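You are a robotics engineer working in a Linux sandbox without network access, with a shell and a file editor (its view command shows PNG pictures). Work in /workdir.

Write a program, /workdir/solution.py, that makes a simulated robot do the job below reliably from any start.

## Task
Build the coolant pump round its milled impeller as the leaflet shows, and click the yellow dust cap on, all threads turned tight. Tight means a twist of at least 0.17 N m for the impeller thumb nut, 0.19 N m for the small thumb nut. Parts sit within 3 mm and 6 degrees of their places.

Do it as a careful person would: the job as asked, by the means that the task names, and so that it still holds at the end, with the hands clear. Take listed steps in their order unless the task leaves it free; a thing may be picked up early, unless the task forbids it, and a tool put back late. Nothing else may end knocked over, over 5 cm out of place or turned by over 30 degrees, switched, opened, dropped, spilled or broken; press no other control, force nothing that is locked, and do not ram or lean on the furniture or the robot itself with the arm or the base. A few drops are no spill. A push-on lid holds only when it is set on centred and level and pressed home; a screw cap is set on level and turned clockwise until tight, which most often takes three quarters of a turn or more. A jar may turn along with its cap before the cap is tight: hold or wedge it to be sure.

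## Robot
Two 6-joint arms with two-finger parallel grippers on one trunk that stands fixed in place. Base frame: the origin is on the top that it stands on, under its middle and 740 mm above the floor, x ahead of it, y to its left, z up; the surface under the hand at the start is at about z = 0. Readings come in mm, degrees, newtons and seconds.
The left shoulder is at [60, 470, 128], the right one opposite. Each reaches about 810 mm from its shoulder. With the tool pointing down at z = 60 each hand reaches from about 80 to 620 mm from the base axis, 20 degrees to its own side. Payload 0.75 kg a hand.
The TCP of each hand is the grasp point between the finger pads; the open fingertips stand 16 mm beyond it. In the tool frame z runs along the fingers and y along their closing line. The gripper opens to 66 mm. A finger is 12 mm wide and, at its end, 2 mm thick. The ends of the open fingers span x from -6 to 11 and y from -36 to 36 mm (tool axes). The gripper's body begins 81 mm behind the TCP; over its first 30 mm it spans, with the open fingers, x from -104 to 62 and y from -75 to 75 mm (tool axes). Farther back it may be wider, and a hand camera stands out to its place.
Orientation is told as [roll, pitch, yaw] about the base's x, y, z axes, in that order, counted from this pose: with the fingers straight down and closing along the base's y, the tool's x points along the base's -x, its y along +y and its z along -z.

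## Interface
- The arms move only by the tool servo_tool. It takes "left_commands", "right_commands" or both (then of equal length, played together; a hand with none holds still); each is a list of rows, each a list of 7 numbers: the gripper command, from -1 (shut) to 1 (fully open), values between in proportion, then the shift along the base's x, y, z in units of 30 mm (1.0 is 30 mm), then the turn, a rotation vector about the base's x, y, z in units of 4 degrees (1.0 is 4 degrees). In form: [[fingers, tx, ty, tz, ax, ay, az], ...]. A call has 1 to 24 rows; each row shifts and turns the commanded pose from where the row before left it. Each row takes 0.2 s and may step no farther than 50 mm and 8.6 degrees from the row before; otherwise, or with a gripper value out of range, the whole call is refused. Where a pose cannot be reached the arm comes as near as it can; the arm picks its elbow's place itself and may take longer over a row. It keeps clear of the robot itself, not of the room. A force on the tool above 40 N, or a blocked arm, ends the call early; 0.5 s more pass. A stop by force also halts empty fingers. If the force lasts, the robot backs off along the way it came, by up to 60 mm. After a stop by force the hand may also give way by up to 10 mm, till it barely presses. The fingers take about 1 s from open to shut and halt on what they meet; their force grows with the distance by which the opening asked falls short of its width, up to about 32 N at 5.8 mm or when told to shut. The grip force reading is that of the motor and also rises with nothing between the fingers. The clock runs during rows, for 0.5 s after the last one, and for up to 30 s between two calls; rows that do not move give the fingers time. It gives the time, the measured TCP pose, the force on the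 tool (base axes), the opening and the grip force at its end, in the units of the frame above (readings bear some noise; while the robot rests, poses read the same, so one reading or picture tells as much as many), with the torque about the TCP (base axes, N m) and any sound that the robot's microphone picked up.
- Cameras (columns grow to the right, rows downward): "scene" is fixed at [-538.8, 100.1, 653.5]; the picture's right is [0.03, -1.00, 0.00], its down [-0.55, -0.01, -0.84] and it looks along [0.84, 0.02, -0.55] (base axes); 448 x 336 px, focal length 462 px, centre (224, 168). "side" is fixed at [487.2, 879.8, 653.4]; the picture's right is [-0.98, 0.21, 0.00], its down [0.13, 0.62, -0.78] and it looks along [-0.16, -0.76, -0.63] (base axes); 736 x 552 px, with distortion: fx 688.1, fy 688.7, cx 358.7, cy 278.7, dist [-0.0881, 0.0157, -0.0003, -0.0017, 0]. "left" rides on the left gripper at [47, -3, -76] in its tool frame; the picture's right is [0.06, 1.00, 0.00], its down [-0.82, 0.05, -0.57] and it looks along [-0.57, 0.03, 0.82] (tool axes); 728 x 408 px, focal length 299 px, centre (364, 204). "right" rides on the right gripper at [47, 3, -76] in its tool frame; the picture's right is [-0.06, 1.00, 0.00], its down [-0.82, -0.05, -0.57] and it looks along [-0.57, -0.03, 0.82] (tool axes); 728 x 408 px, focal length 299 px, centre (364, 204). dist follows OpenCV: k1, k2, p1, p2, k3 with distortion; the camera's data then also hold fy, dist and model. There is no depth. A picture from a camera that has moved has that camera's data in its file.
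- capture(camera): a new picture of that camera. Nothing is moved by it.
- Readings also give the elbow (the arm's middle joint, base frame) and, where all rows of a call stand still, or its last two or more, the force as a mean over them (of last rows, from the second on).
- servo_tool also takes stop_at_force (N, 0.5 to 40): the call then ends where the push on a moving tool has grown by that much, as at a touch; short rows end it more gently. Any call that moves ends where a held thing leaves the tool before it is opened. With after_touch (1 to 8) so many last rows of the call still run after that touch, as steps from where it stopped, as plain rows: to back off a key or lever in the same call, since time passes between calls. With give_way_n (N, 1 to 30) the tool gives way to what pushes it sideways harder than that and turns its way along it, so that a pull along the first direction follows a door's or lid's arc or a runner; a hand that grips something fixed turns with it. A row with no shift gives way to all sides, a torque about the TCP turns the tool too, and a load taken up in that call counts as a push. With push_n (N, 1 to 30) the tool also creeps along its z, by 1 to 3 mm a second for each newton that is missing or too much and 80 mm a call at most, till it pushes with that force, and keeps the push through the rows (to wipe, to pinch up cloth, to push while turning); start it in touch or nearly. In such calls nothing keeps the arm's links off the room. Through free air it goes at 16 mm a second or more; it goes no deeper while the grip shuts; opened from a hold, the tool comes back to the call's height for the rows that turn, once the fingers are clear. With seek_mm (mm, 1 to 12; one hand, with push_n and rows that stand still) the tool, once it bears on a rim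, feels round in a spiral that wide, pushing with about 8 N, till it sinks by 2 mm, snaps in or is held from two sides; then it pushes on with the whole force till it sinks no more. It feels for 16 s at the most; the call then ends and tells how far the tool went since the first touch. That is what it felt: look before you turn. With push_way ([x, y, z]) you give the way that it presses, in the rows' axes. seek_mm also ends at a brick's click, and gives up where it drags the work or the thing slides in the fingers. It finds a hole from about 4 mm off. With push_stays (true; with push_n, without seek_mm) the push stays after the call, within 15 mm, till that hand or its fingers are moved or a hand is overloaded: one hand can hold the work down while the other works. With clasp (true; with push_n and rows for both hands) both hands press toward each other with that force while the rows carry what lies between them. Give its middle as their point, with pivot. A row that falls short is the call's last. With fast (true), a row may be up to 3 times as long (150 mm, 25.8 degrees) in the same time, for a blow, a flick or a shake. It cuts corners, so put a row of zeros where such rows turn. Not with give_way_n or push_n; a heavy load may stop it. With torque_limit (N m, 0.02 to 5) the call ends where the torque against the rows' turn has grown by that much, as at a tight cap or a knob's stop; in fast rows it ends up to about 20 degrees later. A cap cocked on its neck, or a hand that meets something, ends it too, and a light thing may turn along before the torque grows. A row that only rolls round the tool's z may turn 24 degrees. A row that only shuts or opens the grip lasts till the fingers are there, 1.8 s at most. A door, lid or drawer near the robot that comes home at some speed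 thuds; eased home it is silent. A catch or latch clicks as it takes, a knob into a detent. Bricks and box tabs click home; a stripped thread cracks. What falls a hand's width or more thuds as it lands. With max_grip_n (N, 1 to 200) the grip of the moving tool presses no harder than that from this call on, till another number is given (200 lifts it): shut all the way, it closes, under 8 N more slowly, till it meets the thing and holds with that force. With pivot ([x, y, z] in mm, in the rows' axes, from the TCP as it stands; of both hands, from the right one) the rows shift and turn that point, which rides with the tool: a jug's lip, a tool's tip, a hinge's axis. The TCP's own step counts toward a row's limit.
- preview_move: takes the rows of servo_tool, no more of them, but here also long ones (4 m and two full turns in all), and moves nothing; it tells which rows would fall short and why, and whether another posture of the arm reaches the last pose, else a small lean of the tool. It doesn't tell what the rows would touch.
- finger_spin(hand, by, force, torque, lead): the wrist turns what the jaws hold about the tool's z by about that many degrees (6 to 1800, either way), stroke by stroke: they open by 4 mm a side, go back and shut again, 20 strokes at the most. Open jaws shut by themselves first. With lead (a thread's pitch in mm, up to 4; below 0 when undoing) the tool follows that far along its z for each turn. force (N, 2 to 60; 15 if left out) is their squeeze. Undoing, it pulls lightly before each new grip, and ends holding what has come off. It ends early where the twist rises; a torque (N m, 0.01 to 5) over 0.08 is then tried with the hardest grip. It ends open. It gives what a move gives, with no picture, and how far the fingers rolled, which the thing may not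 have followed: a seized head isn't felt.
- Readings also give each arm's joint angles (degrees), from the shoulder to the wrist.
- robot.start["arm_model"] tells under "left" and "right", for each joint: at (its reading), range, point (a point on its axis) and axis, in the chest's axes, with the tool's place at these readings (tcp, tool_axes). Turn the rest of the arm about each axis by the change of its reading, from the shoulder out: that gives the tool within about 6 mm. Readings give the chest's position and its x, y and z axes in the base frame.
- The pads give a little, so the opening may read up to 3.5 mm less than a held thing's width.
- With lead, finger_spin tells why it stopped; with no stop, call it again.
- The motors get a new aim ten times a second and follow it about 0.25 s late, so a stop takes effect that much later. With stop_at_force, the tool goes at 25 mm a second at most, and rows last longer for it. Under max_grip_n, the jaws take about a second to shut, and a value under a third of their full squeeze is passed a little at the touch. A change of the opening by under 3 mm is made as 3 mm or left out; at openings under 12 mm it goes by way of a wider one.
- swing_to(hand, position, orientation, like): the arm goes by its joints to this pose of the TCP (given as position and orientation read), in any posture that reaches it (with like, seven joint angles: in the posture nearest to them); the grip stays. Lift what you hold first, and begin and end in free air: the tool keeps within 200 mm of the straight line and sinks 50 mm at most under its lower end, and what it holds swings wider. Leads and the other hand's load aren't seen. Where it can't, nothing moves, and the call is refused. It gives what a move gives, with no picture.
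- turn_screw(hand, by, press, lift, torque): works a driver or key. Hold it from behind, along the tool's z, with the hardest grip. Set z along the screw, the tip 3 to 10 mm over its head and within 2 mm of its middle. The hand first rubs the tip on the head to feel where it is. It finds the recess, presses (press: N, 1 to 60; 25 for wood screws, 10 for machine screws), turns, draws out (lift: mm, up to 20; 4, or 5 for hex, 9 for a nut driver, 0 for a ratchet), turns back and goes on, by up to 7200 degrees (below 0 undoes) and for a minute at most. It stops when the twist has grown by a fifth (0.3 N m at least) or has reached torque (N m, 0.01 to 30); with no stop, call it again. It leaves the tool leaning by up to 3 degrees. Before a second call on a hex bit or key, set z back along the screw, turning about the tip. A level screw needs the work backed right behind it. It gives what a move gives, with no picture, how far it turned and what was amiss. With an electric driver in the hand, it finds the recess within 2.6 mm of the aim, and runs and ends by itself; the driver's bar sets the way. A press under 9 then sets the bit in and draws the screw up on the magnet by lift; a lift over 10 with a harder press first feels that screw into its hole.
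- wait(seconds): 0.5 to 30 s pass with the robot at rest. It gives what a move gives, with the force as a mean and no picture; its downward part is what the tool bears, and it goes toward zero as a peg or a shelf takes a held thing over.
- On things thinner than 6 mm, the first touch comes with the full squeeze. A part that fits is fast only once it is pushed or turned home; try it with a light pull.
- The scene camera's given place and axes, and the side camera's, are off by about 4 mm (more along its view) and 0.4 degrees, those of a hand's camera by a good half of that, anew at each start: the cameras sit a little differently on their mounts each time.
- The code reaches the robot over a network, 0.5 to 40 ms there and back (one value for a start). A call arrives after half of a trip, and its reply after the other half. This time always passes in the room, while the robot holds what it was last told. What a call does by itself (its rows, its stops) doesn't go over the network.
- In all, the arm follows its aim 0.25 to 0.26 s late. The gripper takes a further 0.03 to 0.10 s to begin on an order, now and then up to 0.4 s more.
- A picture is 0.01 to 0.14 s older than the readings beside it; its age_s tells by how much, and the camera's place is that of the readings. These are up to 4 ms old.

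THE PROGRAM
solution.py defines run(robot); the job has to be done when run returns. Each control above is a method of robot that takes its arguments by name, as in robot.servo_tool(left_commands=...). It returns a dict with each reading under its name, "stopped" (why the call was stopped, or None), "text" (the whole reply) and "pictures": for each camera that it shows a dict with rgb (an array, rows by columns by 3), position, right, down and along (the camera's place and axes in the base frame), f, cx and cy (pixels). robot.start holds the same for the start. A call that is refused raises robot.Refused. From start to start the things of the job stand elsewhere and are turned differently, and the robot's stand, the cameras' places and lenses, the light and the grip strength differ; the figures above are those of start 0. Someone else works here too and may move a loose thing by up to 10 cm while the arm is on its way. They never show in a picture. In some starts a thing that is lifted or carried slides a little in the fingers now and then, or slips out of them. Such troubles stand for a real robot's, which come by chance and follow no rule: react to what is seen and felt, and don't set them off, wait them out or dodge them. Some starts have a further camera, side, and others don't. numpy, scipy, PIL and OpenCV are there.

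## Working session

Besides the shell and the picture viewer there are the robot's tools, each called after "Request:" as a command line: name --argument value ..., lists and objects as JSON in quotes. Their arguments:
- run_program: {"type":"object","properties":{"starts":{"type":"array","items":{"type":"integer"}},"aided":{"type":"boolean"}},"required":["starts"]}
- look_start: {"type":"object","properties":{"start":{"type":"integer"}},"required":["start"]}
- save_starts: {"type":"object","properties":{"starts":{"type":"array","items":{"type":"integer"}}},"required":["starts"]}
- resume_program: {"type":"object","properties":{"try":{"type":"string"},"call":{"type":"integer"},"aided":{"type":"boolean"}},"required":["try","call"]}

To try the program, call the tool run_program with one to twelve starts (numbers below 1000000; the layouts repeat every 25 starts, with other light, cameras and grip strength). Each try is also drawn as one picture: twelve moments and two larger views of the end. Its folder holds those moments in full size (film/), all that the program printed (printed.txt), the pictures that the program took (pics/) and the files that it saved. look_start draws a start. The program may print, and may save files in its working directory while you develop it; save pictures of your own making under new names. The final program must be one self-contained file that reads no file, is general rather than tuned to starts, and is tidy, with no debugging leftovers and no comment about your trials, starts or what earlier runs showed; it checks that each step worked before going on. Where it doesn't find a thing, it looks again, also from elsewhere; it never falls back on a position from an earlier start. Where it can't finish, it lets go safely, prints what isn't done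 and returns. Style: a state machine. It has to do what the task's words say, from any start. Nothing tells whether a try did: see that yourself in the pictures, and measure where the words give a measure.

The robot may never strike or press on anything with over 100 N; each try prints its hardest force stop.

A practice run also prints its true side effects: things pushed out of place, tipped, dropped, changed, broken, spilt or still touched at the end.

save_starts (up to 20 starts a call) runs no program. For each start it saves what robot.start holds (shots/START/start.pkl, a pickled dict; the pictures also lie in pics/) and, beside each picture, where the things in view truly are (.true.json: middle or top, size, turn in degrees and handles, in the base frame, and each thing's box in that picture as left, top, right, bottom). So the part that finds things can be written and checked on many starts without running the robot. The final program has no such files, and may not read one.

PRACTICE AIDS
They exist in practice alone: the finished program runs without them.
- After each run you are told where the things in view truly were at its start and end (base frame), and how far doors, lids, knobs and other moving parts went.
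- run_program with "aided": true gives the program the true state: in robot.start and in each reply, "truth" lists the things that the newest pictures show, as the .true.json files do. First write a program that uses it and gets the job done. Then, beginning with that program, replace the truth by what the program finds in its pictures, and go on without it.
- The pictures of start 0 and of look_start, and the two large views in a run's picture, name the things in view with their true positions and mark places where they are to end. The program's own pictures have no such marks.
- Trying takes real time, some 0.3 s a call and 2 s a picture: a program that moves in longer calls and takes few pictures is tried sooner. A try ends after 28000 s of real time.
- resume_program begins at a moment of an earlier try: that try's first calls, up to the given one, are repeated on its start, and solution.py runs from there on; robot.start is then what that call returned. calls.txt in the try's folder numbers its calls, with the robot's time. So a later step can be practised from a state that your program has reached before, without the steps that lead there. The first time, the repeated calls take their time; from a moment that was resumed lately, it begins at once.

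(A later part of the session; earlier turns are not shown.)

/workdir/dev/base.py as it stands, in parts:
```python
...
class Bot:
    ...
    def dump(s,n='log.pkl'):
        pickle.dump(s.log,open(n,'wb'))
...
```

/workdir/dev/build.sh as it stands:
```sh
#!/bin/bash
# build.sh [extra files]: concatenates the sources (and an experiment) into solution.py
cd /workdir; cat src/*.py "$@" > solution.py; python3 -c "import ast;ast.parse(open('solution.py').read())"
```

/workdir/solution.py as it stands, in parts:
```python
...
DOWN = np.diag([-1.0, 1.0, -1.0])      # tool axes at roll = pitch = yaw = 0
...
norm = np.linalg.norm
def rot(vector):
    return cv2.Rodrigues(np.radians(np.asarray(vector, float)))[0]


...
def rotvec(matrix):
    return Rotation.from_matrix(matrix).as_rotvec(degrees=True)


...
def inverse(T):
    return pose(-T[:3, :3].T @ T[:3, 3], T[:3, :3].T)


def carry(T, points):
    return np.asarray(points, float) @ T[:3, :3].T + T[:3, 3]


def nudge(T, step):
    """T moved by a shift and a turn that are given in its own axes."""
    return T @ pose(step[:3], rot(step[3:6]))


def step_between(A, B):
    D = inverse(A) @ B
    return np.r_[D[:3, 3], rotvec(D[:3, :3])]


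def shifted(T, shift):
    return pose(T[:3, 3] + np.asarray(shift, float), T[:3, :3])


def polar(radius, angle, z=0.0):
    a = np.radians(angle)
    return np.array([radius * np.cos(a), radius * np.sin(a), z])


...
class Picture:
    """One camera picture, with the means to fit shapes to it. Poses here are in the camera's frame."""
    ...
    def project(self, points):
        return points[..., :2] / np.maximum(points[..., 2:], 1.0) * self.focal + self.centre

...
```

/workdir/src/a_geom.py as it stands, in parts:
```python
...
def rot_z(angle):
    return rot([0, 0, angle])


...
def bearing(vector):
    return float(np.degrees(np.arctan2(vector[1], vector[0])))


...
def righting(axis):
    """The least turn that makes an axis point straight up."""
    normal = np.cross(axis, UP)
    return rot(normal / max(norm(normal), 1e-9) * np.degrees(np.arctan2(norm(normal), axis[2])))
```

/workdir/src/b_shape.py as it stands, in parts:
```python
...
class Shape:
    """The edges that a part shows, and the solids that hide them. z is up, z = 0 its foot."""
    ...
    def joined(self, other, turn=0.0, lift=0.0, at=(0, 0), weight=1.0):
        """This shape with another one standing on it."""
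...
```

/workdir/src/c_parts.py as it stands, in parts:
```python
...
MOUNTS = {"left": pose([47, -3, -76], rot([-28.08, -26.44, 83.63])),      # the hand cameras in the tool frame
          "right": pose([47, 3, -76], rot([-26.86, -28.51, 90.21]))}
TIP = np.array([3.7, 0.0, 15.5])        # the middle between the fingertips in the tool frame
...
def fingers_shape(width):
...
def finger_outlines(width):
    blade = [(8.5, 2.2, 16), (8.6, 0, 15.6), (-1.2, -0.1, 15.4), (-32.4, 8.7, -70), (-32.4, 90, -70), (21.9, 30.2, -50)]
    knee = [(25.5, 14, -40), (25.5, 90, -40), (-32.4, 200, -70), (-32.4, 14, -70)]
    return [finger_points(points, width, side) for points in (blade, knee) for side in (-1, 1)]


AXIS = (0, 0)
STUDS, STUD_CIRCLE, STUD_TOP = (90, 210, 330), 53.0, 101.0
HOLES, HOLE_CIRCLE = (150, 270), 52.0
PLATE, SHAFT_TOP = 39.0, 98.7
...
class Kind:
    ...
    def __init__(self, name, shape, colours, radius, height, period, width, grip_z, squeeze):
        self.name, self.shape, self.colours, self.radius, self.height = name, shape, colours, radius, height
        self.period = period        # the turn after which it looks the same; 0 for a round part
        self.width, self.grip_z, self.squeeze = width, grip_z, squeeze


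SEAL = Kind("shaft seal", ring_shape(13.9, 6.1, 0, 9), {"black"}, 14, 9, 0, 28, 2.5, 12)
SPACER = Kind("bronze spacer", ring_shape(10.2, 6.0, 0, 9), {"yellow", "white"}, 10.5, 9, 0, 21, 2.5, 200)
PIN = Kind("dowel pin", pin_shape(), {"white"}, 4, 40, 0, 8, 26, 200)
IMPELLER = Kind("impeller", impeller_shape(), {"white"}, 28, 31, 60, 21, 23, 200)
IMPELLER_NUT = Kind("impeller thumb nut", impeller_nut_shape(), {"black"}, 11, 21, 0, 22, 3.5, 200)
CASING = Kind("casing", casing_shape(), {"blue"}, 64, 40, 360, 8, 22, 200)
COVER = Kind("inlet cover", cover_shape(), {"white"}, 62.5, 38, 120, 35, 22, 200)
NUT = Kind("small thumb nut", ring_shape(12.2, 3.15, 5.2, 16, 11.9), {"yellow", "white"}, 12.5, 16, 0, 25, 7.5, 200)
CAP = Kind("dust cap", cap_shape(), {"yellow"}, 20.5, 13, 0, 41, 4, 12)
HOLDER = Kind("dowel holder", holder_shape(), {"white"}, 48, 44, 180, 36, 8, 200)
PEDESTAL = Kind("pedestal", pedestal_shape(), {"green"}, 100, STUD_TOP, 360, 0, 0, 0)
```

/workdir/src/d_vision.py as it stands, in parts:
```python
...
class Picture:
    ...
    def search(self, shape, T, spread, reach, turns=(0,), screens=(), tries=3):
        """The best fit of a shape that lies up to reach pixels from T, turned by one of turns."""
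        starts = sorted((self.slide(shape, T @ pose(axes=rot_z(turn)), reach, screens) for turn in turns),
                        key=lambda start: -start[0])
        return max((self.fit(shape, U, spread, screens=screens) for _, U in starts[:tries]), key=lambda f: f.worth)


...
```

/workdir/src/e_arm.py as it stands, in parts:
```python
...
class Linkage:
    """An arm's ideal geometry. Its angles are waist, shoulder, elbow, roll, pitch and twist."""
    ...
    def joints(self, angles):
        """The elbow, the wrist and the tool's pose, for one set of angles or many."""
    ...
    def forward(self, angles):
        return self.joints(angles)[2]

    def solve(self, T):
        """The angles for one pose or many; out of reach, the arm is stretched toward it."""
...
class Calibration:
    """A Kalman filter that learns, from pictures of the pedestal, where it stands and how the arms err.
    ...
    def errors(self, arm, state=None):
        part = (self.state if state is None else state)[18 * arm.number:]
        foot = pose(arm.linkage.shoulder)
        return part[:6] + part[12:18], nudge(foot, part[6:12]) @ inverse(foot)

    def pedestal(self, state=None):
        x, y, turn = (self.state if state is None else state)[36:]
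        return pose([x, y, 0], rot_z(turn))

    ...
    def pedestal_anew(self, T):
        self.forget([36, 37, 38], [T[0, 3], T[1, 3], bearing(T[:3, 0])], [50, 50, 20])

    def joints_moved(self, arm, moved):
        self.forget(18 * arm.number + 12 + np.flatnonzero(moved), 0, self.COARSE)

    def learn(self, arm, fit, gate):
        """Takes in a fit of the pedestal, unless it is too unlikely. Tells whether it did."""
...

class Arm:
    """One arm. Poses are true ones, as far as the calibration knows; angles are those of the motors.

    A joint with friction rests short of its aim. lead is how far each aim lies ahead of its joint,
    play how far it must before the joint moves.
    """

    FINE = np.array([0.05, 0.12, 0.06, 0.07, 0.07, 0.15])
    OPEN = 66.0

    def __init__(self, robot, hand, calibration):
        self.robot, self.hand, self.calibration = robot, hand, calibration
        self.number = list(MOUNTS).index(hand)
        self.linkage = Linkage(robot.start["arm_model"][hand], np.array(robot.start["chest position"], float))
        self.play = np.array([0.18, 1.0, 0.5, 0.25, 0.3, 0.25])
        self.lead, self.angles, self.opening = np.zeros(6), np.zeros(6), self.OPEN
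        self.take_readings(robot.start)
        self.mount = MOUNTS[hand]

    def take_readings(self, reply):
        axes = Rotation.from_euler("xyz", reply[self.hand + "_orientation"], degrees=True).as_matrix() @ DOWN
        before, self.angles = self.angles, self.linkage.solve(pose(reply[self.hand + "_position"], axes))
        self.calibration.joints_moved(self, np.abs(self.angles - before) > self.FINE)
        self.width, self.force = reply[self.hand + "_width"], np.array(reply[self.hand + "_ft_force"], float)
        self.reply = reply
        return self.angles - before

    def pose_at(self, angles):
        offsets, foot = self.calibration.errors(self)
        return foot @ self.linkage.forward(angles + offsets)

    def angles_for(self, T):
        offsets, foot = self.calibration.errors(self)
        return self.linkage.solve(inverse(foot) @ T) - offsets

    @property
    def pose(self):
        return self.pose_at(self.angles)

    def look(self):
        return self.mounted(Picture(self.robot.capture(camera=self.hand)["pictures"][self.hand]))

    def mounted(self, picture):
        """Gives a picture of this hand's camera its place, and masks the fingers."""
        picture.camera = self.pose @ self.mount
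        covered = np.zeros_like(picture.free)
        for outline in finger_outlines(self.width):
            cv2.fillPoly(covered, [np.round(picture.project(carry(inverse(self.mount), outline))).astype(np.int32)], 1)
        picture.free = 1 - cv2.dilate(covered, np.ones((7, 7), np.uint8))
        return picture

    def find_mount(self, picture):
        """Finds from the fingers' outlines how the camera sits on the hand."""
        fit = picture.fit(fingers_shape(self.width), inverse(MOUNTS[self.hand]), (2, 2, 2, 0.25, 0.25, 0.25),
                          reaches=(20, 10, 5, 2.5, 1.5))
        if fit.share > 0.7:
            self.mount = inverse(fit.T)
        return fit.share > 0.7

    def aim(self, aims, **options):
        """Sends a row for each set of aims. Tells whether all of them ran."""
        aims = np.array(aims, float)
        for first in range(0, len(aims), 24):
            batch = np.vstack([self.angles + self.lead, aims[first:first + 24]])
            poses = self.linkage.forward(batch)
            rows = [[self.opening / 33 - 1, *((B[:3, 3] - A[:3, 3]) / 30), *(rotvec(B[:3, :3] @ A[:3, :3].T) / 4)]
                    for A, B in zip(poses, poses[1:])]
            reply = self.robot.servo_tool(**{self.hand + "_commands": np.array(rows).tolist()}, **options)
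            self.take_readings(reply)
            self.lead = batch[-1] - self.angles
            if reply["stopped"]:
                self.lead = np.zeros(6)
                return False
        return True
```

```bash
cd /workdir && python3 - <<'E'
import re
s=open('src/b_shape.py').read()
s=s.rstrip('\n')+'''

    def gap(self, points):
        """How far each point lies from the nearest solid."""
        x, y, z = np.moveaxis(points, -1, 0)
        least = np.full(x.shape, 1e4)

        def outside(*beyond):
            return np.sqrt(sum(np.maximum(d, 0) ** 2 for d in beyond)) + np.minimum(np.max(beyond, 0), 0)

        for cx, cy, radius, bore, foot, top in self.cylinders:
            r = np.hypot(x - cx, y - cy)
            across = np.maximum(r - radius, bore - r) if bore else r - radius
            least = np.minimum(least, outside(across, np.maximum(foot - z, z - top)))
        for cx, cy, turn, half_length, half_width, foot, top in self.boxes:
            c, s, _ = polar(1, turn)
            u, v = c * (x - cx) + s * (y - cy), c * (y - cy) - s * (x - cx)
            least = np.minimum(least, outside(abs(u) - half_length, abs(v) - half_width, np.maximum(foot - z, z - top)))
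        return least


'''
open('src/b_shape.py','w').write(s)

s=open('src/c_parts.py').read()
s=s.replace('''AXIS = (0, 0)
''','''def hand_balls(width):
    """Balls (x, y, z, radius) that fill the hand."""
    balls = [(x, y, -95, 20) for x in (-14, 14) for y in (-57, -28, 0, 28, 57)]
    balls += [(-78, 0, -110, 31), (-45, 0, -115, 22), (48, 0, -86, 17), (0, 0, -135, 35), (0, 0, -175, 35)]
    for z in (14.5, 11, 6, 0, -8, -17, -27, -38, -50, -64):
        back, front, inner, outer = (np.interp(-z, (-15.5, 30, 48), run) for run in
                                     ((-1.2, -17.7, -25), (8.6, 17.9, 25), (0, 4.7, 6.5), (2.2, 21.7, 27)))
        radius = (outer - inner) / 2
        balls += [(x, side * (width / 2 + inner + radius), z, radius) for side in (-1, 1)
                  for x in np.linspace(back + 0.7 * radius, front - 0.7 * radius, 3)]
    return np.array(balls, float)


AXIS = (0, 0)
''')
open('src/c_parts.py','w').write(s)

s=open('src/e_arm.py').read()
i=s.index('class Arm:')
s=s[:i]+'''class Arm:
    """One arm. Poses are true ones, as far as the calibration knows; angles are those of the motors.

    A joint with friction rests short of its aim. lead is how far each aim lies ahead of its joint;
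    slack, from -1 to 1, is where the joint stands within its play.
    """

    FINE = np.array([0.04, 0.08, 0.05, 0.04, 0.04, 0.12])
    LOWEST = np.array([-172, -100, 30, -170, 10, -168])
    HIGHEST = np.array([172, 68, 168, 170, 122, 168])
    OPEN = 66.0

    def __init__(self, robot, hand, calibration):
        self.robot, self.hand, self.calibration = robot, hand, calibration
        self.number = list(MOUNTS).index(hand)
        self.linkage = Linkage(robot.start["arm_model"][hand], np.array(robot.start["chest position"], float))
        self.lead, self.slack, self.angles = np.zeros(6), np.zeros(6), np.zeros(6)
        self.opening, self.mount = self.OPEN, MOUNTS[hand]
        self.load, self.held = None, None       # the thing in the fingers, and its pose in the tool frame
        self.take_readings(robot.start)

    def take_readings(self, reply):
        axes = Rotation.from_euler("xyz", reply[self.hand + "_orientation"], degrees=True).as_matrix() @ DOWN
        before, self.angles = self.angles, self.linkage.solve(pose(reply[self.hand + "_position"], axes))
        self.calibration.joints_moved(self, np.abs(self.angles - before) > self.FINE)
        self.width, self.force = reply[self.hand + "_width"], np.array(reply[self.hand + "_ft_force"], float)
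        self.reply = reply
        return self.angles - before

    def pose_at(self, angles):
        offsets, foot = self.calibration.errors(self)
        return foot @ self.linkage.forward(angles + offsets)

    def angles_for(self, T):
        offsets, foot = self.calibration.errors(self)
        return self.linkage.solve(inverse(foot) @ T) - offsets

    def allows(self, angles):
        return ((angles > self.LOWEST) & (angles < self.HIGHEST)).all(-1)

    @property
    def pose(self):
        return self.pose_at(self.angles)

    def play(self, angles):
        radius = norm(self.linkage.forward(angles)[:2, 3] - self.linkage.shoulder[:2])
        return np.array([0.12, 0.28 + 0.0016 * radius, 0.42, 0.14, 0.22, 0.18])

    def balls(self, angles, width, load=True):
        """The middles and radii of balls that fill the arm, the hand and its load, for a list of angles."""
        offsets, foot = self.calibration.errors(self)
        elbow, wrist, T = self.linkage.joints(np.asarray(angles) + offsets)
        hand = hand_balls(width)
        if load and self.load:
            part = self.load.kind.balls()
            hand = np.vstack([hand, np.c_[carry(self.held, part[:, :3]), part[:, 3]]])
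        along = np.linspace(0, 1, 6)[:, None]
        middles = np.concatenate([hand[:, :3] @ np.swapaxes(T[:, :3, :3], 1, 2) + T[:, None, :3, 3],
                                  elbow[:, None] * (1 - along) + wrist[:, None] * along], 1)
        return carry(foot, middles), np.r_[hand[:, 3], np.full(6, 38.0)]

    def look(self):
        return self.mounted(Picture(self.robot.capture(camera=self.hand)["pictures"][self.hand]))

    def mounted(self, picture):
        """Gives a picture of this hand's camera its place, and masks the fingers."""
        picture.camera = self.pose @ self.mount
        covered = np.zeros_like(picture.free)
        for outline in finger_outlines(self.width):
            cv2.fillPoly(covered, [np.round(picture.project(carry(inverse(self.mount), outline))).astype(np.int32)], 1)
        picture.free = 1 - cv2.dilate(covered, np.ones((7, 7), np.uint8))
        return picture

    def find_mount(self, picture):
        """Finds from the fingers' outlines how the camera sits on the hand."""
        fit = picture.fit(fingers_shape(self.width), inverse(MOUNTS[self.hand]), (2, 2, 2, 0.25, 0.25, 0.25),
                          reaches=(20, 10, 5, 2.5, 1.5))
        if fit.share > 0.7:
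            self.mount = inverse(fit.T)
        return fit.share > 0.7

    def rows(self, aims):
        poses = self.linkage.forward(np.array(aims))
        return [[self.opening / 33 - 1, *((B[:3, 3] - A[:3, 3]) / 30).tolist(),
                 *(rotvec(B[:3, :3] @ A[:3, :3].T) / 4).tolist()] for A, B in zip(poses, poses[1:])]

    def send(self, rows, **options):
        """Runs rows. Tells whether they ran as told; if not, the robot has set its aim anew."""
        reply = self.robot.servo_tool(**{self.hand + "_commands": rows}, **options)
        self.take_readings(reply)
        whole = not reply["stopped"] and "short by" not in reply["text"]
        if not whole or "push_n" in options:
            self.lead, self.slack = np.zeros(6), np.zeros(6)
        return whole

    def follow(self, path, **options):
        """Takes the joints through a list of angles, making up for the play wherever one turns back."""
        path = list(path)
        while path:
            start, slack, reached = self.angles, self.slack, self.angles
            aims, told = [self.angles + self.lead], np.zeros(6, bool)
            while path and len(aims) < 21:
                step = path[0] - reached
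                moving = np.abs(step) > self.FINE
                turned = np.where(moving, np.sign(step), slack)
                aim = aims[-1] + step * moving + (turned - slack) * self.play(path.pop(0))
                shift = step_between(*self.linkage.forward(np.array([aims[-1], aim])))
                pieces = int(max(norm(shift[:3]) / 46, norm(shift[3:]) / 8)) + 1
                aims += list(np.linspace(aims[-1], aim, pieces + 1)[1:])
                slack, reached, told = turned, reached + step * moving, told | moving
            if not self.send(self.rows(aims), **options):
                return False
            self.calibration.joints_moved(self, told)
            stuck = told & (np.abs(self.angles - start) < 0.04) & (np.abs(reached - self.angles) > self.FINE)
            self.lead, self.slack = aims[-1] - self.angles, np.where(stuck, 0.8 * slack, slack)
        return True

    def sweep(self, stations):
        """A smooth list of angles through the stations, a row apart."""
        stations = np.array([self.angles, *stations])
        fine = np.vstack([np.linspace(a, b, 12, endpoint=False) for a, b in zip(stations, stations[1:])] + [stations[-1]])
        poses = self.linkage.forward(fine)
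        rows = np.r_[0, np.cumsum([max(norm(s[:3]) / 40, norm(s[3:]) / 7, 1e-9) for s in map(step_between, poses, poses[1:])])]
        marks = np.linspace(0, 1, int(rows[-1]) + 3)
        marks = rows[-1] * np.interp(marks, (0, marks[1], marks[-2], 1), (0, marks[1] / 2, (marks[-2] + 1) / 2, 1))
        return np.array([np.interp(marks[1:], rows, column) for column in fine.T]).T

    def glide(self, T, pace=12.0, **options):
        """Goes to a pose along a straight line, by pace mm a row."""
        start = self.pose
        step = step_between(start, T)
        count = int(max(norm(step[:3]) / pace, norm(step[3:]) / 6)) + 1
        return self.follow([self.angles_for(nudge(start, step * (k + 1) / count)) for k in range(count)], **options)

    def correct(self, T, point=TIP, across=0.3, along=0.8):
        """One step toward a pose. Tells whether a point of the tool is at its place already.

        The last millimetres across are made with the wrist, whose joints have the least play.
        """
        def miss(angles):
            now = self.pose_at(angles)
            return np.r_[carry(T, point) - carry(now, point), rotvec(T[:3, :3] @ now[:3, :3].T)]

        off = miss(self.angles)
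        if norm(off[:2]) < across and abs(off[2]) < along and norm(off[3:5]) < 1.0 and abs(off[5]) < 0.35:
            return True
        J = np.array([off - miss(self.angles + np.eye(6)[i]) for i in (3, 4, 5)]).T
        turns = np.linalg.solve(J[[0, 1, 5]], off[[0, 1, 5]])
        rest = off - J @ turns
        by_wrist = abs(rest[2]) < along and norm(rest[3:5]) < 0.8
        self.follow([self.angles + np.r_[0, 0, 0, turns] if by_wrist else self.angles_for(T)])
        return False

    def settle(self, T, point=TIP, across=0.4, along=0.8, tries=6):
        return any(self.correct(T, point, across, along) for _ in range(tries))

    def grip(self, opening, force=200):
        self.opening = float(np.clip(opening, 0, self.OPEN))
        self.send([[self.opening / 33 - 1, 0, 0, 0, 0, 0, 0]], max_grip_n=force)


'''
open('src/e_arm.py','w').write(s)

s=open('src/c_parts.py').read()
s=s.replace('''        self.width, self.grip_z, self.squeeze = width, grip_z, squeeze
''','''        self.width, self.grip_z, self.squeeze = width, grip_z, squeeze

    def balls(self):
        size = min(self.radius, self.height / 2)
        return np.array([(*polar(self.radius - size, angle, z), size) for angle in range(0, 360, 60)
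                         for z in {size, self.height - size}])
''')
open('src/c_parts.py','w').write(s)
E
cat > src/f_room.py <<'E'
# ---------------------------------------------------------------------- room

class Thing:
    def __init__(self, kind, T):
        self.kind, self.T, self.shape = kind, T, kind.shape


def solid(cylinders=(), boxes=()):
    shape = Shape()
    shape.cylinders, shape.boxes = list(cylinders), list(boxes)
    return shape


class Room:
    """What stands where, and ways for the arms that keep clear of it."""

    def __init__(self, arms):
        self.things = []
        self.fixtures = [(solid([(0, 0, 45, 0, 0, 40), (0, 0, 32, 0, 40, 95)]), pose()),
                         (solid([(0, 0, 22, 0, 0, 600)]), pose([0, 0, 70], rot([0, -18.4, 0])))]
        self.fixtures += [(solid([(0, 0, 105, 0, 0, 20), (0, 0, 66, 0, 20, 150), (-135, 0, 50, 0, 0, 50)]),
                           pose(arm.linkage.shoulder * [1, 1, 0])) for arm in arms]

    def gap(self, middles, radii, but=()):
        """For each set of balls, how near it comes to anything."""
        least = np.full(len(middles), 100.0)
        for shape, T in self.fixtures + [(thing.shape, thing.T) for thing in self.things if thing not in but]:
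            least = np.minimum(least, (shape.gap(carry(inverse(T), middles)) - radii).min(1))
        return least

    def clearance(self, arm, angles, width, but=(), load=True):
        return self.gap(*arm.balls(angles, width, load), but=(*but, arm.load))

    def route(self, arm, goal):
        """The shortest of a few ways to the angles goal that keeps clear, or else the clearest."""
        def raised(angles, height, radius):
            T = arm.linkage.forward(angles)
            T[2, 3] = max(T[2, 3], height)
            wrist = T[:3, 3] - arm.linkage.hand * T[:3, 2] - arm.linkage.shoulder
            now = norm(wrist[:2])
            wanted = min(max(now, 190), radius, np.sqrt(max(588 ** 2 - wrist[2] ** 2, 1e4)))
            return arm.linkage.solve(shifted(T, np.r_[wrist[:2] * (wanted / now - 1), 0]))

        ends = self.clearance(arm, [arm.angles, goal], arm.width)
        best = None
        for height, radius in itertools.product((0, 140, 200, 260, 330), (600, 400, 300, 200)):
            stations = [raised(arm.angles, height, 600), raised(arm.angles, height, radius),
                        raised(goal, height, radius), raised(goal, height, 600), goal]
            path = arm.sweep(stations if height or radius < 600 else [goal])
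            middles, radii = arm.balls(path, arm.width)
            gaps = np.minimum(self.gap(middles, radii, (arm.load,)), (middles[..., 2] - radii).min(1))
            steps = np.arange(len(path))
            wanted = np.minimum(35, np.minimum(ends[0] + 5 * steps, ends[1] + 5 * steps[::-1]) - 2)
            cost = len(path) + 4 * max((wanted - gaps).max(), 0)
            if best is None or cost < best[0]:
                best = cost, path, gaps.min()
        return best[1], best[2]


E
cat > dev/h_exp.py <<'E'
# experiment helpers (aided)
import pickle,time
np.set_printoptions(suppress=True,precision=2,linewidth=200)
KINDS={'shaft seal':SEAL,'bronze spacer':SPACER,'milled impeller':IMPELLER,'dowel pin':PIN,'pump casing':CASING,'inlet cover':COVER,'impeller thumb nut':IMPELLER_NUT,'dust cap':CAP,'small thumb nut':NUT,'pump pedestal':PEDESTAL,'dowel holder':HOLDER}
class Spy:
    def __init__(s,robot): s.r=robot; s.start=robot.start; s.Refused=robot.Refused; s.truth=robot.start.get('truth'); s.n=0; s.pics=[]
    def __getattr__(s,name):
        f=getattr(s.r,name)
        def g(**k):
            r=f(**k); s.n+=1; s.last=r
            if r.get('truth'): s.truth=r['truth']
            return r
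        return g
E
python3 - <<'E'
import pickle
t=pickle.load(open('/workdir/tmp/truth.pkl','rb'))
print(type(t)); x=t[14]; print(x if not isinstance(x,dict) else list(x.items())[:30])
E
sed -n 1,60p runs/006_start14/solution.py | tail -5; grep -n "truth" runs/006_start14/solution.py | head
```

```text
<class 'dict'>
[{'name': 'shaft seal', 'centre': [84.0, 21.0, 5.0], 'size': [28.0, 28.0, 9.0], 'yaw': 111.0, 'tilt': 0, 'foot_top_z': [0.0, 9.0]}, {'name': 'bronze spacer', 'centre': [107.0, 183.0, 5.0], 'size': [21.0, 21.0, 9.0], 'yaw': 159.0, 'tilt': 0, 'foot_top_z': [0.0, 9.0]}, {'name': 'milled impeller', 'centre': [330.0, 192.0, 16.0], 'size': [56.0, 56.0, 31.0], 'yaw': 78.0, 'tilt': 0, 'foot_top_z': [0.0, 31.0], 'box': [90, 6, 149, 63]}, {'name': 'dowel pin', 'centre': [7.0, -196.0, 24.0], 'size': [8.0, 8.0, 40.0], 'yaw': -100.0, 'tilt': 0, 'foot_top_z': [4.0, 44.0]}, {'name': 'dowel pin', 'centre': [-2.0, -245.0, 24.0], 'size': [8.0, 8.0, 40.0], 'yaw': -100.0, 'tilt': 0, 'foot_top_z': [4.0, 44.0]}, {'name': 'pump casing', 'centre': [436.0, 81.0, 20.0], 'size': [115.0, 124.0, 40.0], 'yaw': -7.0, 'tilt': 0, 'foot_top_z': [0.0, 40.0], 'box': [0, 62, 112, 165]}, {'name': 'inlet cover', 'centre': [181.0, -279.0, 19.0], 'size': [111.0, 100.0, 38.0], 'yaw': 166.0, 'tilt': 0, 'foot_top_z': [0.0, 38.0]}, {'name': 'impeller thumb nut', 'centre': [332.0, -151.0, 11.0], 'size': [22.0, 22.0, 21.0], 'yaw': -36.0, 'tilt': 0, 'foot_top_z': [0.0, 21.0]}, {'name': 'dust cap', 'centre': [59.0, -332.0, 7.0], 'size': [41.0, 41.0, 13.0], 'yaw': 148.0, 'tilt': 0, 'foot_top_z': [0.0, 13.0]}, {'name': 'small thumb nut', 'centre': [236.0, 247.0, 8.0], 'size': [25.0, 25.0, 16.0], 'yaw': 94.0, 'tilt': 0, 'foot_top_z': [0.0, 16.0]}, {'name': 'small thumb nut', 'centre': [-89.0, -153.0, 8.0],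 'size': [25.0, 25.0, 16.0], 'yaw': -49.0, 'tilt': 0, 'foot_top_z': [0.0, 16.0]}, {'name': 'small thumb nut', 'centre': [-106.0, -360.0, 8.0], 'size': [25.0, 25.0, 16.0], 'yaw': 151.0, 'tilt': 0, 'foot_top_z': [0.0, 16.0]}, {'name': 'pump pedestal', 'centre': [205.0, -21.0, 51.0], 'size': [160.0, 136.0, 101.0], 'yaw': -135.0, 'tilt': 0, 'foot_top_z': [0.0, 101.0]}, {'name': 'leaflet', 'centre': [573.0, -198.0, 133.0], 'size': [420.0, 193.0, 265.0], 'yaw': -135.0, 'tilt': 0, 'foot_top_z': [0.0, 265.0], 'box': [0, 186, 39, 299]}, {'name': 'dowel holder', 'centre': [2.0, -220.0, 10.0], 'size': [90.0, 36.0, 20.0], 'yaw': -100.0, 'tilt': 0, 'foot_top_z': [0.0, 20.0]}]
        return p,R,np.r_[np.cross(A,p-P).T*np.pi/180,A.T],A,P
    def ik(s,p,R,q):
        q=np.array(q,float)
        for _ in range(50):
            a,B,J,_,_=s.fk(q,True); e=np.r_[p-a,Rot.from_matrix(R@B.T).as_rotvec(degrees=True)]
68:    ped=[t for t in robot.start['truth'] if t['name']=='pump pedestal'][0]; c=np.array(ped['centre']); c[2]=40
```

```bash
cd /workdir && cat > dev/x_one.py <<'E'
def level(T): return pose(T[:3,3],righting(T[:3,2])@T[:3,:3])
def grasp_pose(point,turn,tilt=0,tip=TIP): return pose(point,rot_z(turn)@DOWN@rot([0,tilt,0]))@pose(-np.array(tip))
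class Lab:
    def __init__(s,robot):
        s.robot=robot=Spy(robot); s.cal=Calibration(); s.arms={h:Arm(robot,h,s.cal) for h in MOUNTS}; s.room=Room(s.arms.values())
        s.th={}
        for t in robot.truth:
            c=t['centre']
            if t['name']=='leaflet':
                T=pose([c[0],c[1],0],rot_z(t['yaw']))
                s.room.fixtures+=[(solid(boxes=[(0,0,0,212,4,0,308)]),T@pose([0,-96,0],rot([-30,0,0]))),(solid(boxes=[(0,250,0,900,100,0,1200)]),T)]
            elif t['name'] in KINDS:
                k=KINDS[t['name']]; th=Thing(k,pose([c[0],c[1],t['foot_top_z'][0]],rot_z(t['yaw']))); s.th.setdefault(k,[]).append(th); s.room.things.append(th)
        s.ped=s.th[PEDESTAL][0]; s.cal.pedestal_anew(s.ped.T); s.log=[]
        for a in s.arms.values(): print('mount',a.find_mount(Picture(robot.start['pictures'][a.hand])) if a.hand in robot.start['pictures'] and a.width>60 else a.find_mount(a.look()))
    def say(s,*a): print(f'[{s.robot.n}]',*a)
    def tell(s,name,where=''):
        for t in s.robot.truth:
            if t['name']==name: s.say('   truth',where,name,carry(inverse(s.truth_ped()),t['centre']),'yaw',t['yaw'],'tilt',t['tilt'],t['foot_top_z'])
    def truth_ped(s):
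        t=[t for t in s.robot.truth if t['name']=='pump pedestal'][0]; return pose([*t['centre'][:2],0],rot_z(t['yaw']))
    def travel(s,arm,T):
        path,gap=s.room.route(arm,arm.angles_for(T) if T.ndim==2 else T); ok=arm.follow(path)
        if not ok or gap<10: s.say('travel',ok,gap,arm.reply['text'][:200] if not ok else '')
    def park(s,arm):
        sh=arm.linkage.shoulder; b=-45*np.sign(sh[1])
        s.travel(arm,pose(sh*[1,1,0]+polar(210,b,250),rot_z(b)@DOWN))
    def look(s,arm):
        pic=arm.look(); s.log.append(dict(n=s.robot.n,hand=arm.hand,camera=pic.camera,mount=arm.mount,width=arm.width,angles=arm.angles,truth=s.robot.truth,ped=s.cal.pedestal(),held=arm.held,data={k:v for k,v in s.robot.last['pictures'][arm.hand].items()})); return pic
    def see_ped(s,arm,pic,reach=0):
        T=inverse(pic.camera)@s.cal.pedestal(); scr=[(arm.load.shape,inverse(arm.mount)@arm.held)] if arm.load else []
        f=pic.search(s.ped.shape,T,(30,30,10,5,5,8),reach,turns=(-6,-3,0,3,6),screens=scr) if reach else pic.fit(s.ped.shape,T,(5,5,5,2,2,2),screens=scr)
        ok=f.share>.35 and s.cal.learn(arm,f,60); s.ped.T=s.cal.pedestal()
        s.say(f' ped share {f.share:.2f} n {f.count:.0f} surprise {getattr(arm,"surprise",0):.1f}',step_between(T,f.T)); return ok
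    def calibrate(s,arm):
        c=s.ped.T[:3,3]; b=bearing(c-arm.linkage.shoulder); d=norm((c-arm.linkage.shoulder)[:2])
        for k,turn in enumerate((0,70,-70)):
            s.travel(arm,pose(c-polar(max(d-520,0),b)-polar(60,b+turn)+[0,0,185],rot_z(b+turn)@DOWN))
            s.see_ped(arm,s.look(arm),60 if k==0 else 15)
        s.say('offsets',s.cal.errors(arm)[0],s.cal.pedestal()[:2,3],bearing(s.cal.pedestal()[:3,0]))
    def spot(s,arm,th,reach,turns=(0,)):
        pic=s.look(arm); T=inverse(pic.camera)@th.T
        f=pic.search(th.shape,T,(20,20,2,.4,.4,10 if th.kind.period else .1),reach,turns,tries=3 if len(turns)<10 else 6)
        s.say(f' spot {th.kind.name} share {f.share:.2f}',step_between(T,f.T)); th.T=level(pic.camera@f.T); return f
    def choose(s,arm,poses,width,but=(),load=True,lifts=(0,20,45)):
        best=None
        for key,T in poses:
            q=np.array([arm.angles_for(shifted(T,[0,0,z])) for z in lifts])
            if not arm.allows(q).all(): continue
            g=s.room.clearance(arm,q,width,but,load).min(); v=min(g,12)-abs(q[0,5])/40
            if best is None or v>best[0]: best=(v,key,g,q[0])
        s.say(' choose',best); return best[1]
    def in_hand(s,arm,pic,spread=(2,.6,2,3,3,3),reaches=(6,3,1.5,1.5)):
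        th=arm.load; back=inverse(arm.mount); T=back@arm.held
        R=arm.held[:3,:3]; sp=np.r_[np.sqrt((R.T**2)@np.square(spread[:3])),spread[3:]]
        if not th.kind.period: sp[5]=.1
        f=pic.fit(th.shape,T,sp,reaches); arm.held=arm.mount@f.T
        s.say(f' held share {f.share:.2f} grip at',carry(arm.held,[0,0,th.kind.grip_z]),'axis',np.degrees(arm.held[:2,2]),'step',step_between(T,f.T),'w',arm.width); return f
    def pick(s,arm,th,grasps=None,tip=TIP,opening=None,turns=(0,)):
        k=th.kind; opening=opening or min(66,k.width+22)
        grasps=grasps or [grasp_pose([0,0,k.grip_z],t,0,tip) for t in range(0,360,15)]
        but=[th]+(s.th[HOLDER] if k is PIN else [])
        G=s.choose(arm,[(G,th.T@G) for G in grasps],opening,but)
        arm.opening=66; s.travel(arm,shifted(th.T@G,[0,0,k.height-k.grip_z+(45 if k.radius<30 else 90)]))
        s.spot(arm,th,30,turns)
        if len(turns)>1:
            G=s.choose(arm,[(G,th.T@G) for G in grasps],opening,but); s.travel(arm,shifted(th.T@G,[0,0,k.height-k.grip_z+45])); s.spot(arm,th,10)
        arm.opening=opening; arm.glide(shifted(th.T@G,[0,0,k.height-k.grip_z+8])); s.spot(arm,th,6)
        n=0
        while not arm.correct(shifted(th.T@G,[0,0,k.height-k.grip_z+6]),TIP,.8,3) and n<4: n+=1
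        arm.glide(shifted(th.T@G,[0,0,1.5]),6); m=0
        s.say(' after descent',step_between(th.T@G,arm.pose))
        while not arm.correct(th.T@G,TIP,.5,.6) and m<5: m+=1
        s.say(' settled',n,m,step_between(th.T@G,arm.pose))
        arm.grip(0,k.squeeze); s.say(' gripped',arm.width,arm.reply[arm.hand+'_grasp_force'],arm.force)
        arm.load,arm.held=th,inverse(arm.pose)@th.T
        arm.held[1,3]-=carry(arm.held,inverse(G)[:3,:3].T@[0,0,0]+carry(G,tip))[1]
        s.in_hand(arm,s.look(arm))
        arm.glide(shifted(arm.pose,[0,0,45]),8); s.in_hand(arm,s.look(arm))
    def align(s,arm,seat,turns,entry,opening=None):
        """seat: pose of the part in the pedestal frame; entry: height of its foot above the seat where it meets"""
        k=arm.load.kind
        seat=s.choose(arm,[(seat@pose(axes=rot_z(t)),s.ped.T@seat@pose(axes=rot_z(t))@inverse(arm.held)) for t in turns],opening or arm.width+8,load=False)
        goal=lambda h: s.cal.pedestal()@pose([0,0,h])@seat@inverse(arm.held)
        top=max(entry+22,STUD_TOP+15-seat[2,3])
        s.travel(arm,goal(top)); pic=s.look(arm); s.in_hand(arm,pic,(1,.5,1,2,2,2)); s.see_ped(arm,pic,15)
        arm.glide(goal(entry+12)); arm.glide(goal(entry+4),4)
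        for i in range(7):
            pic=s.look(arm); s.see_ped(arm,pic)
            off=carry(inverse(s.cal.pedestal()@seat),(arm.pose@arm.held)[:3,3]); s.say(' off',off@seat[:3,:3].T-[0,0,entry],rotvec((arm.pose@inverse(goal(0)))[:3,:3]))
            if arm.correct(goal(entry+3),arm.held[:3,3],.35,1.5): break
        return goal,seat
    def lower(s,arm,goal,start,end,step=4,lag=3,stuck_max=2):
        h=start; stuck=0
        height=lambda: (arm.pose[2,3]-goal(0)[2,3])
        while height()>end+.4:
            h0=height(); t=max(h0-step,end); arm.glide(goal(t),3); 
            off=(arm.pose@arm.held)[:3,3]-(goal(0)@arm.held)[:3,3]
            s.say('  lower',round(t,1),off,arm.force,arm.width)
            if h0-height()<.35*(h0-t):
                stuck+=1
                if stuck>=stuck_max: break
            else: stuck=0
        return height()
    def release(s,arm,extra=8,lift=70):
        arm.grip(arm.width+extra); th=arm.load; arm.load=None; arm.glide(shifted(arm.pose,[0,0,lift]),10); s.look(arm); s.tell([n for n,k in KINDS.items() if k is th.kind][0],'released')
    def fitted(s,th,seat):
        s.room.things.remove(th); s.ped.shape=s.ped.shape.joined(th.shape,bearing(seat[:3,0]),seat[2,3],seat[:2,3],.5)
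    def save(s): pickle.dump(s.log,open('log.pkl','wb'))
def run(robot):
    L=Lab(robot); left,right=L.arms['left'],L.arms['right']
    try:
        L.park(right); L.calibrate(left)
        for kind,z in ((SEAL,39),(SPACER,48)):
            th=L.th[kind][0]; L.pick(left,th)
            goal,seat=L.align(left,pose([0,0,z]),range(0,360,10),SHAFT_TOP-z)
            L.lower(left,goal,SHAFT_TOP-z,-6); L.look(left); L.tell('shaft seal' if kind is SEAL else 'bronze spacer'); L.release(left); L.fitted(th,seat)
        L.park(left); L.calibrate(right)
    finally: L.save()
E
dev/build.sh dev/h_exp.py dev/x_one.py && cat > tmp/fake.py <<'E'
# dry run of the planning parts against a kinematic stand-in
import sys,pickle,json,numpy as np
from scipy.spatial.transform import Rotation as R
sys.path.insert(0,'/workdir'); import solution as S
class Fake:
    class Refused(Exception): pass
    def __init__(s,n):
        s.start=pickle.load(open(f'/workdir/shots/{n}/start.pkl','rb')); s.start['truth']=pickle.load(open('/workdir/tmp/truth.pkl','rb'))[n]; s.st={k:v for k,v in s.start.items()}
    def servo_tool(s,**k):
        for h in('left','right'):
            rows=k.get(h+'_commands')
            if not rows: continue
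            assert len(rows)<=24
            p=np.array(s.st[h+'_position'],float); r=R.from_euler('xyz',s.st[h+'_orientation'],degrees=True)
            for row in rows:
                assert np.linalg.norm(row[1:4])*30<=50 and np.linalg.norm(row[4:])*4<=8.6 and abs(row[0])<=1,row
                p=p+30*np.array(row[1:4]); r=R.from_rotvec(4*np.array(row[4:]),degrees=True)*r
            s.st[h+'_position']=p; s.st[h+'_orientation']=r.as_euler('xyz',degrees=True); s.st[h+'_width']=max(33*(rows[-1][0]+1),20)
        return {**s.st,'stopped':None,'text':''}
    def capture(s,camera): return {'pictures':s.start['pictures'],'truth':s.start['truth']}
    def __getattr__(s,n): return lambda **k:{**s.st,'stopped':None,'text':''}
import os; os.chdir('/workdir/tmp'); S.run(Fake(int(sys.argv[1])))
E
time python3 tmp/fake.py 14 | cut -c1-170 | head -40
```

```text
mount True
mount True
[3]  ped share 0.07 n 127 surprise 0.0 [67.07 21.14 -2.03  0.78 -1.54  2.82]
[5]  ped share 0.11 n 162 surprise 0.0 [-9.41  6.05  3.66 -1.8   0.65 -7.03]
[8]  ped share 0.08 n 166 surprise 0.0 [ 4.98 -4.88  0.24  0.83 -0.85  2.53]
[8] offsets [0. 0. 0. 0. 0. 0.] [205. -21.] -135.0
[8]  choose (np.float64(3.4089613409970827), array([[ 0.5 , -0.87,  0.  , -1.85],
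       [-0.87, -0.5 ,  0.  ,  3.2 ],
       [ 0.  ,  0.  , -1.  , 18.  ],
       [ 0.  ,  0.  ,  0.  ,  1.  ]]), np.float64(4.452635365070792), array([-87.25,  27.58,  92.14,   0.  ,  60.28,  41.75]))
[10]  spot shaft seal share 0.04 [ 6.26  7.24 -0.02 -0.    0.   -0.  ]
[12]  spot shaft seal share 0.04 [ 0.26  0.74 -0.09 -0.    0.    0.  ]
[18]  after descent [ 0.72  0.84 -1.5  -0.18  0.16  0.21]
[24]  settled 4 5 [ 0.56  0.66 -0.   -0.13  0.11  0.17]
[25]  gripped 20 0.2 [0.2 0.6 0. ]
[26]  held share 0.04 grip at [ 2.88  0.26 15.17] axis [-0.26  0.23] step [-0.33  0.06  0.34 -0.27 -0.27  0.  ] w 20
[28]  held share 0.05 grip at [ 2.93  0.67 15.05] axis [-0.53  0.66] step [-0.31 -0.25  0.12 -0.02 -0.51  0.  ] w 20
[28]  choose (np.float64(1.531642870801922), array([[ 0.5 ,  0.87,  0.  ,  0.  ],
       [-0.87,  0.5 ,  0.  ,  0.  ],
       [ 0.  ,  0.  ,  1.  , 39.  ],
       [ 0.  ,  0.  ,  0.  ,  1.  ]]), np.float64(1.5588220426377228), array([-73.9 ,  35.76,  69.8 ,   0.68,  73.9 ,   1.09]))
[30]  held share 0.04 grip at [ 2.94  0.72 15.04] axis [-0.57  0.79] step [-0.04 -0.03  0.01  0.02 -0.14  0.  ] w 20
[30]  ped share 0.05 n 73 surprise 0.0 [ 0.13 -5.41  0.66  0.38 -0.08  5.63]
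[33]  ped share 0.03 n 69 surprise 0.0 [ 0.03 -0.13  0.73  0.06 -0.38  0.42]
[33]  off [-1.6   1.55 23.71] [-2.12 -0.62  0.13]
[35]  ped share 0.08 n 81 surprise 0.0 [-0.42 -0.47 -0.17 -0.06  0.48  0.64]
[35]  off [  1.2   -2.25 -16.68] [ 2.12  0.61 -0.35]
[37]  ped share 0.04 n 68 surprise 0.0 [-0.21  0.99  0.26  0.49 -0.12 -0.09]
[37]  off [-1.58  1.58 22.72] [-2.12 -0.62  0.13]
[39]  ped share 0.08 n 81 surprise 0.0 [-0.42 -0.47 -0.17 -0.06  0.48  0.64]
[39]  off [  1.2   -2.25 -16.68] [ 2.12  0.61 -0.35]
[41]  ped share 0.04 n 68 surprise 0.0 [-0.21  0.99  0.26  0.49 -0.12 -0.09]
[41]  off [-1.58  1.58 22.72] [-2.12 -0.62  0.13]
[43]  ped share 0.08 n 81 surprise 0.0 [-0.42 -0.47 -0.17 -0.06  0.48  0.64]
[43]  off [  1.2   -2.25 -16.68] [ 2.12  0.61 -0.35]
[45]  ped share 0.04 n 68 surprise 0.0 [-0.21  0.99  0.26  0.49 -0.12 -0.09]
[45]  off [-1.58  1.58 22.72] [-2.12 -0.62  0.13]
[47]   lower 38.9 [ 2.45 -0.89 58.63] [0.2 0.6 0. ] 20
[48]   lower 54.7 [-1.95 -1.05 39.32] [0.2 0.6 0. ] 20
[49]   lower 35.2 [ 1.88  1.03 50.58] [0.2 0.6 0. ] 20
real	0m3.806s
user	0m3.797s
sys	0m0.162s
```

Request:
run_program --starts '[14]' --aided true

```text
start 14: the program ran to its end; ended at 121 s after 127 calls; force stops 0; side effects: none; picture: runs/008_start14/film.png
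truly, at the start (base frame, mm): shaft seal middle [84.0, 21.0, 5.0], turned 111.0 degrees; bronze spacer middle [107.0, 183.0, 5.0], turned 159.0 degrees; milled impeller middle [330.0, 192.0, 16.0], turned 78.0 degrees; dowel pin middle [7.0, -196.0, 24.0], turned -100.0 degrees; dowel pin middle [-2.0, -245.0, 24.0], turned -100.0 degrees; pump casing middle [436.0, 81.0, 20.0], turned -7.0 degrees; inlet cover middle [181.0, -279.0, 19.0], turned 166.0 degrees; impeller thumb nut middle [332.0, -151.0, 11.0], turned -36.0 degrees; dust cap middle [59.0, -332.0, 7.0], turned 148.0 degrees; small thumb nut middle [236.0, 247.0, 8.0], turned 94.0 degrees; small thumb nut middle [-89.0, -153.0, 8.0], turned -49.0 degrees; small thumb nut middle [-106.0, -360.0, 8.0], turned 151.0 degrees; pump pedestal middle [205.0, -21.0, 51.0], turned -135.0 degrees; leaflet middle [573.0, -198.0, 133.0], turned -135.0 degrees; dowel holder middle [2.0, -220.0, 10.0], turned -100.0 degrees
truly, at the end (base frame, mm): shaft seal middle [205.0, -21.0, 45.0], turned -5.0 degrees; bronze spacer middle [205.0, -21.0, 54.0], turned 175.0 degrees; milled impeller middle [330.0, 192.0, 16.0], turned 78.0 degrees; dowel pin middle [7.0, -196.0, 24.0], turned -100.0 degrees; dowel pin middle [-2.0, -245.0, 24.0], turned -100.0 degrees; pump casing middle [436.0, 81.0, 20.0], turned -7.0 degrees; inlet cover middle [181.0, -279.0, 19.0], turned 166.0 degrees; impeller thumb nut middle [332.0, -151.0, 11.0], turned -36.0 degrees; dust cap middle [59.0, -332.0, 7.0], turned 148.0 degrees; small thumb nut middle [236.0, 247.0, 8.0], turned 94.0 degrees; small thumb nut middle [-89.0, -153.0, 8.0], turned -49.0 degrees; small thumb nut middle [-106.0, -360.0, 8.0], turned 151.0 degrees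; pump pedestal middle [205.0, -21.0, 51.0], turned -135.0 degrees; dowel holder middle [2.0, -220.0, 10.0], turned -100.0 degrees
01 15.45] axis [ 0.1  -0.74] step [ 0.01 -0.01 -0.22 -0.1  -0.15  0.  ] w 20.0
[83]  ped share 0.76 n 115 surprise 1.0 [-0.16  0.24  0.07  0.07 -0.1  -0.02]
[86]  ped share 0.77 n 115 surprise 0.5 [ 0.11 -0.02 -0.03  0.07 -0.04 -0.04]
[86]  off [-0.69 -0.44  5.27] [-0.25 -0.2  -0.25]
[88]  ped share 0.78 n 121 surprise 1.0 [-0.21  0.13  0.21  0.1   0.01  0.02]
[88]  off [ 0.07 -1.02  2.61] [-0.02  0.13  0.03]
[90]  ped share 0.78 n 117 surprise 0.5 [-0.18 -0.03  0.09  0.02  0.06 -0.02]
[90]  off [ 0.39 -0.55  2.29] [-0.04  0.13  0.04]
[92]  ped share 0.76 n 110 surprise 0.2 [-0.07  0.01 -0.    0.02  0.02  0.04]
[92]  off [0.5  2.17 2.3 ] [-0.21 -0.27  0.02]
[94]  ped share 0.74 n 108 surprise 0.2 [-0.1   0.04  0.04 -0.   -0.01  0.02]
[94]  off [0.95 1.73 2.27] [-0.18 -0.04  0.01]
[96]  ped share 0.76 n 123 surprise 0.3 [-0.06  0.09 -0.07  0.    0.05  0.  ]
[96]  off [-0.66 -1.48  1.23] [0.7  0.19 0.  ]
[98]  ped share 0.76 n 123 surprise 1.1 [ 0.12 -0.1   0.09  0.08  0.   -0.01]
[98]  off [-0.49 -1.38  3.45] [-0.09 -0.02  0.02]
[100]   lower 50.4 [-0.08 -0.05 50.2 ] [-1.1  2.7  2.6] 20.0
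[101]   lower 46.2 [ 0.44 -1.6  48.59] [ 1.3 -2.3  5.3] 20.0
[102]   lower 44.6 [-0.87 -1.38 44.61] [ 0.9 -3.   5.3] 20.0
[103]   lower 40.6 [ 0.33  0.97 38.59] [ 0.6 -4.1  6. ] 20.0
[104]   lower 34.6 [-0.21  0.47 34.2 ] [ 0.9 -5.5  5.2] 20.0
[105]   lower 30.2 [-0.4   0.37 28.39] [ 2.5 -6.2  4.6] 20.0
[106]   lower 24.4 [-0.4   0.27 27.89] [ 2.  -2.5  7.3] 20.0
[107]   lower 23.9 [-0.44  0.17 20.8 ] [ 0.2 -0.4  4.5] 20.0
[108]   lower 16.8 [-0.58  0.26 15.8 ] [ 1.2 -3.9  5.3] 20.0
[109]   lower 11.8 [-0.45  0.24 14.2 ] [ 0.9 -0.4  8.3] 20.0
[110]   lower 10.2 [-0.44  0.65  7.7 ] [-0.1 -0.7  7.2] 20.0
[111]   lower 3.7 [-0.33  0.77  3.08] [-4.9 11.7  5.4] 20.0
[112]   lower -0.9 [-0.   -0.22  1.28] [-1.4  0.  13.5] 20.0
[113]   lower -2.7 [ 0.68 -2.07 -1.62] [ 1.  -6.2 12.7] 20.0
[114]   lower -5.6 [ 0.71 -2.02 -1.63] [-2.4  4.   7.7] 20.0
[115]   lower -5.6 [ 0.69 -1.88 -1.64] [ 0.8 -6.3 11.9] 20.0
[116]    truth  bronze spacer [-0.  0. 54.] yaw 174.0 tilt 0 [49.0, 58.0]
[119]    truth released bronze spacer [-0.  0. 54.] yaw 175.0 tilt 0 [49.0, 58.0]
[122]  ped share 0.75 n 199 surprise 0.9 [ 0.74 -3.09  3.21  0.37  0.61  2.3 ]
[124]  ped share 0.76 n 203 surprise 3.3 [-0.96 -0.95 -0.82 -0.11  0.22  0.06]
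[127]  ped share 0.60 n 195 surprise 2.8 [ 0.17 -0.62  0.56 -0.29 -0.28  0.01]
[127] offsets [-0.69  0.29  0.03  0.61  0.21  1.47] [208.6  -22.32] -135.21721983247045
```

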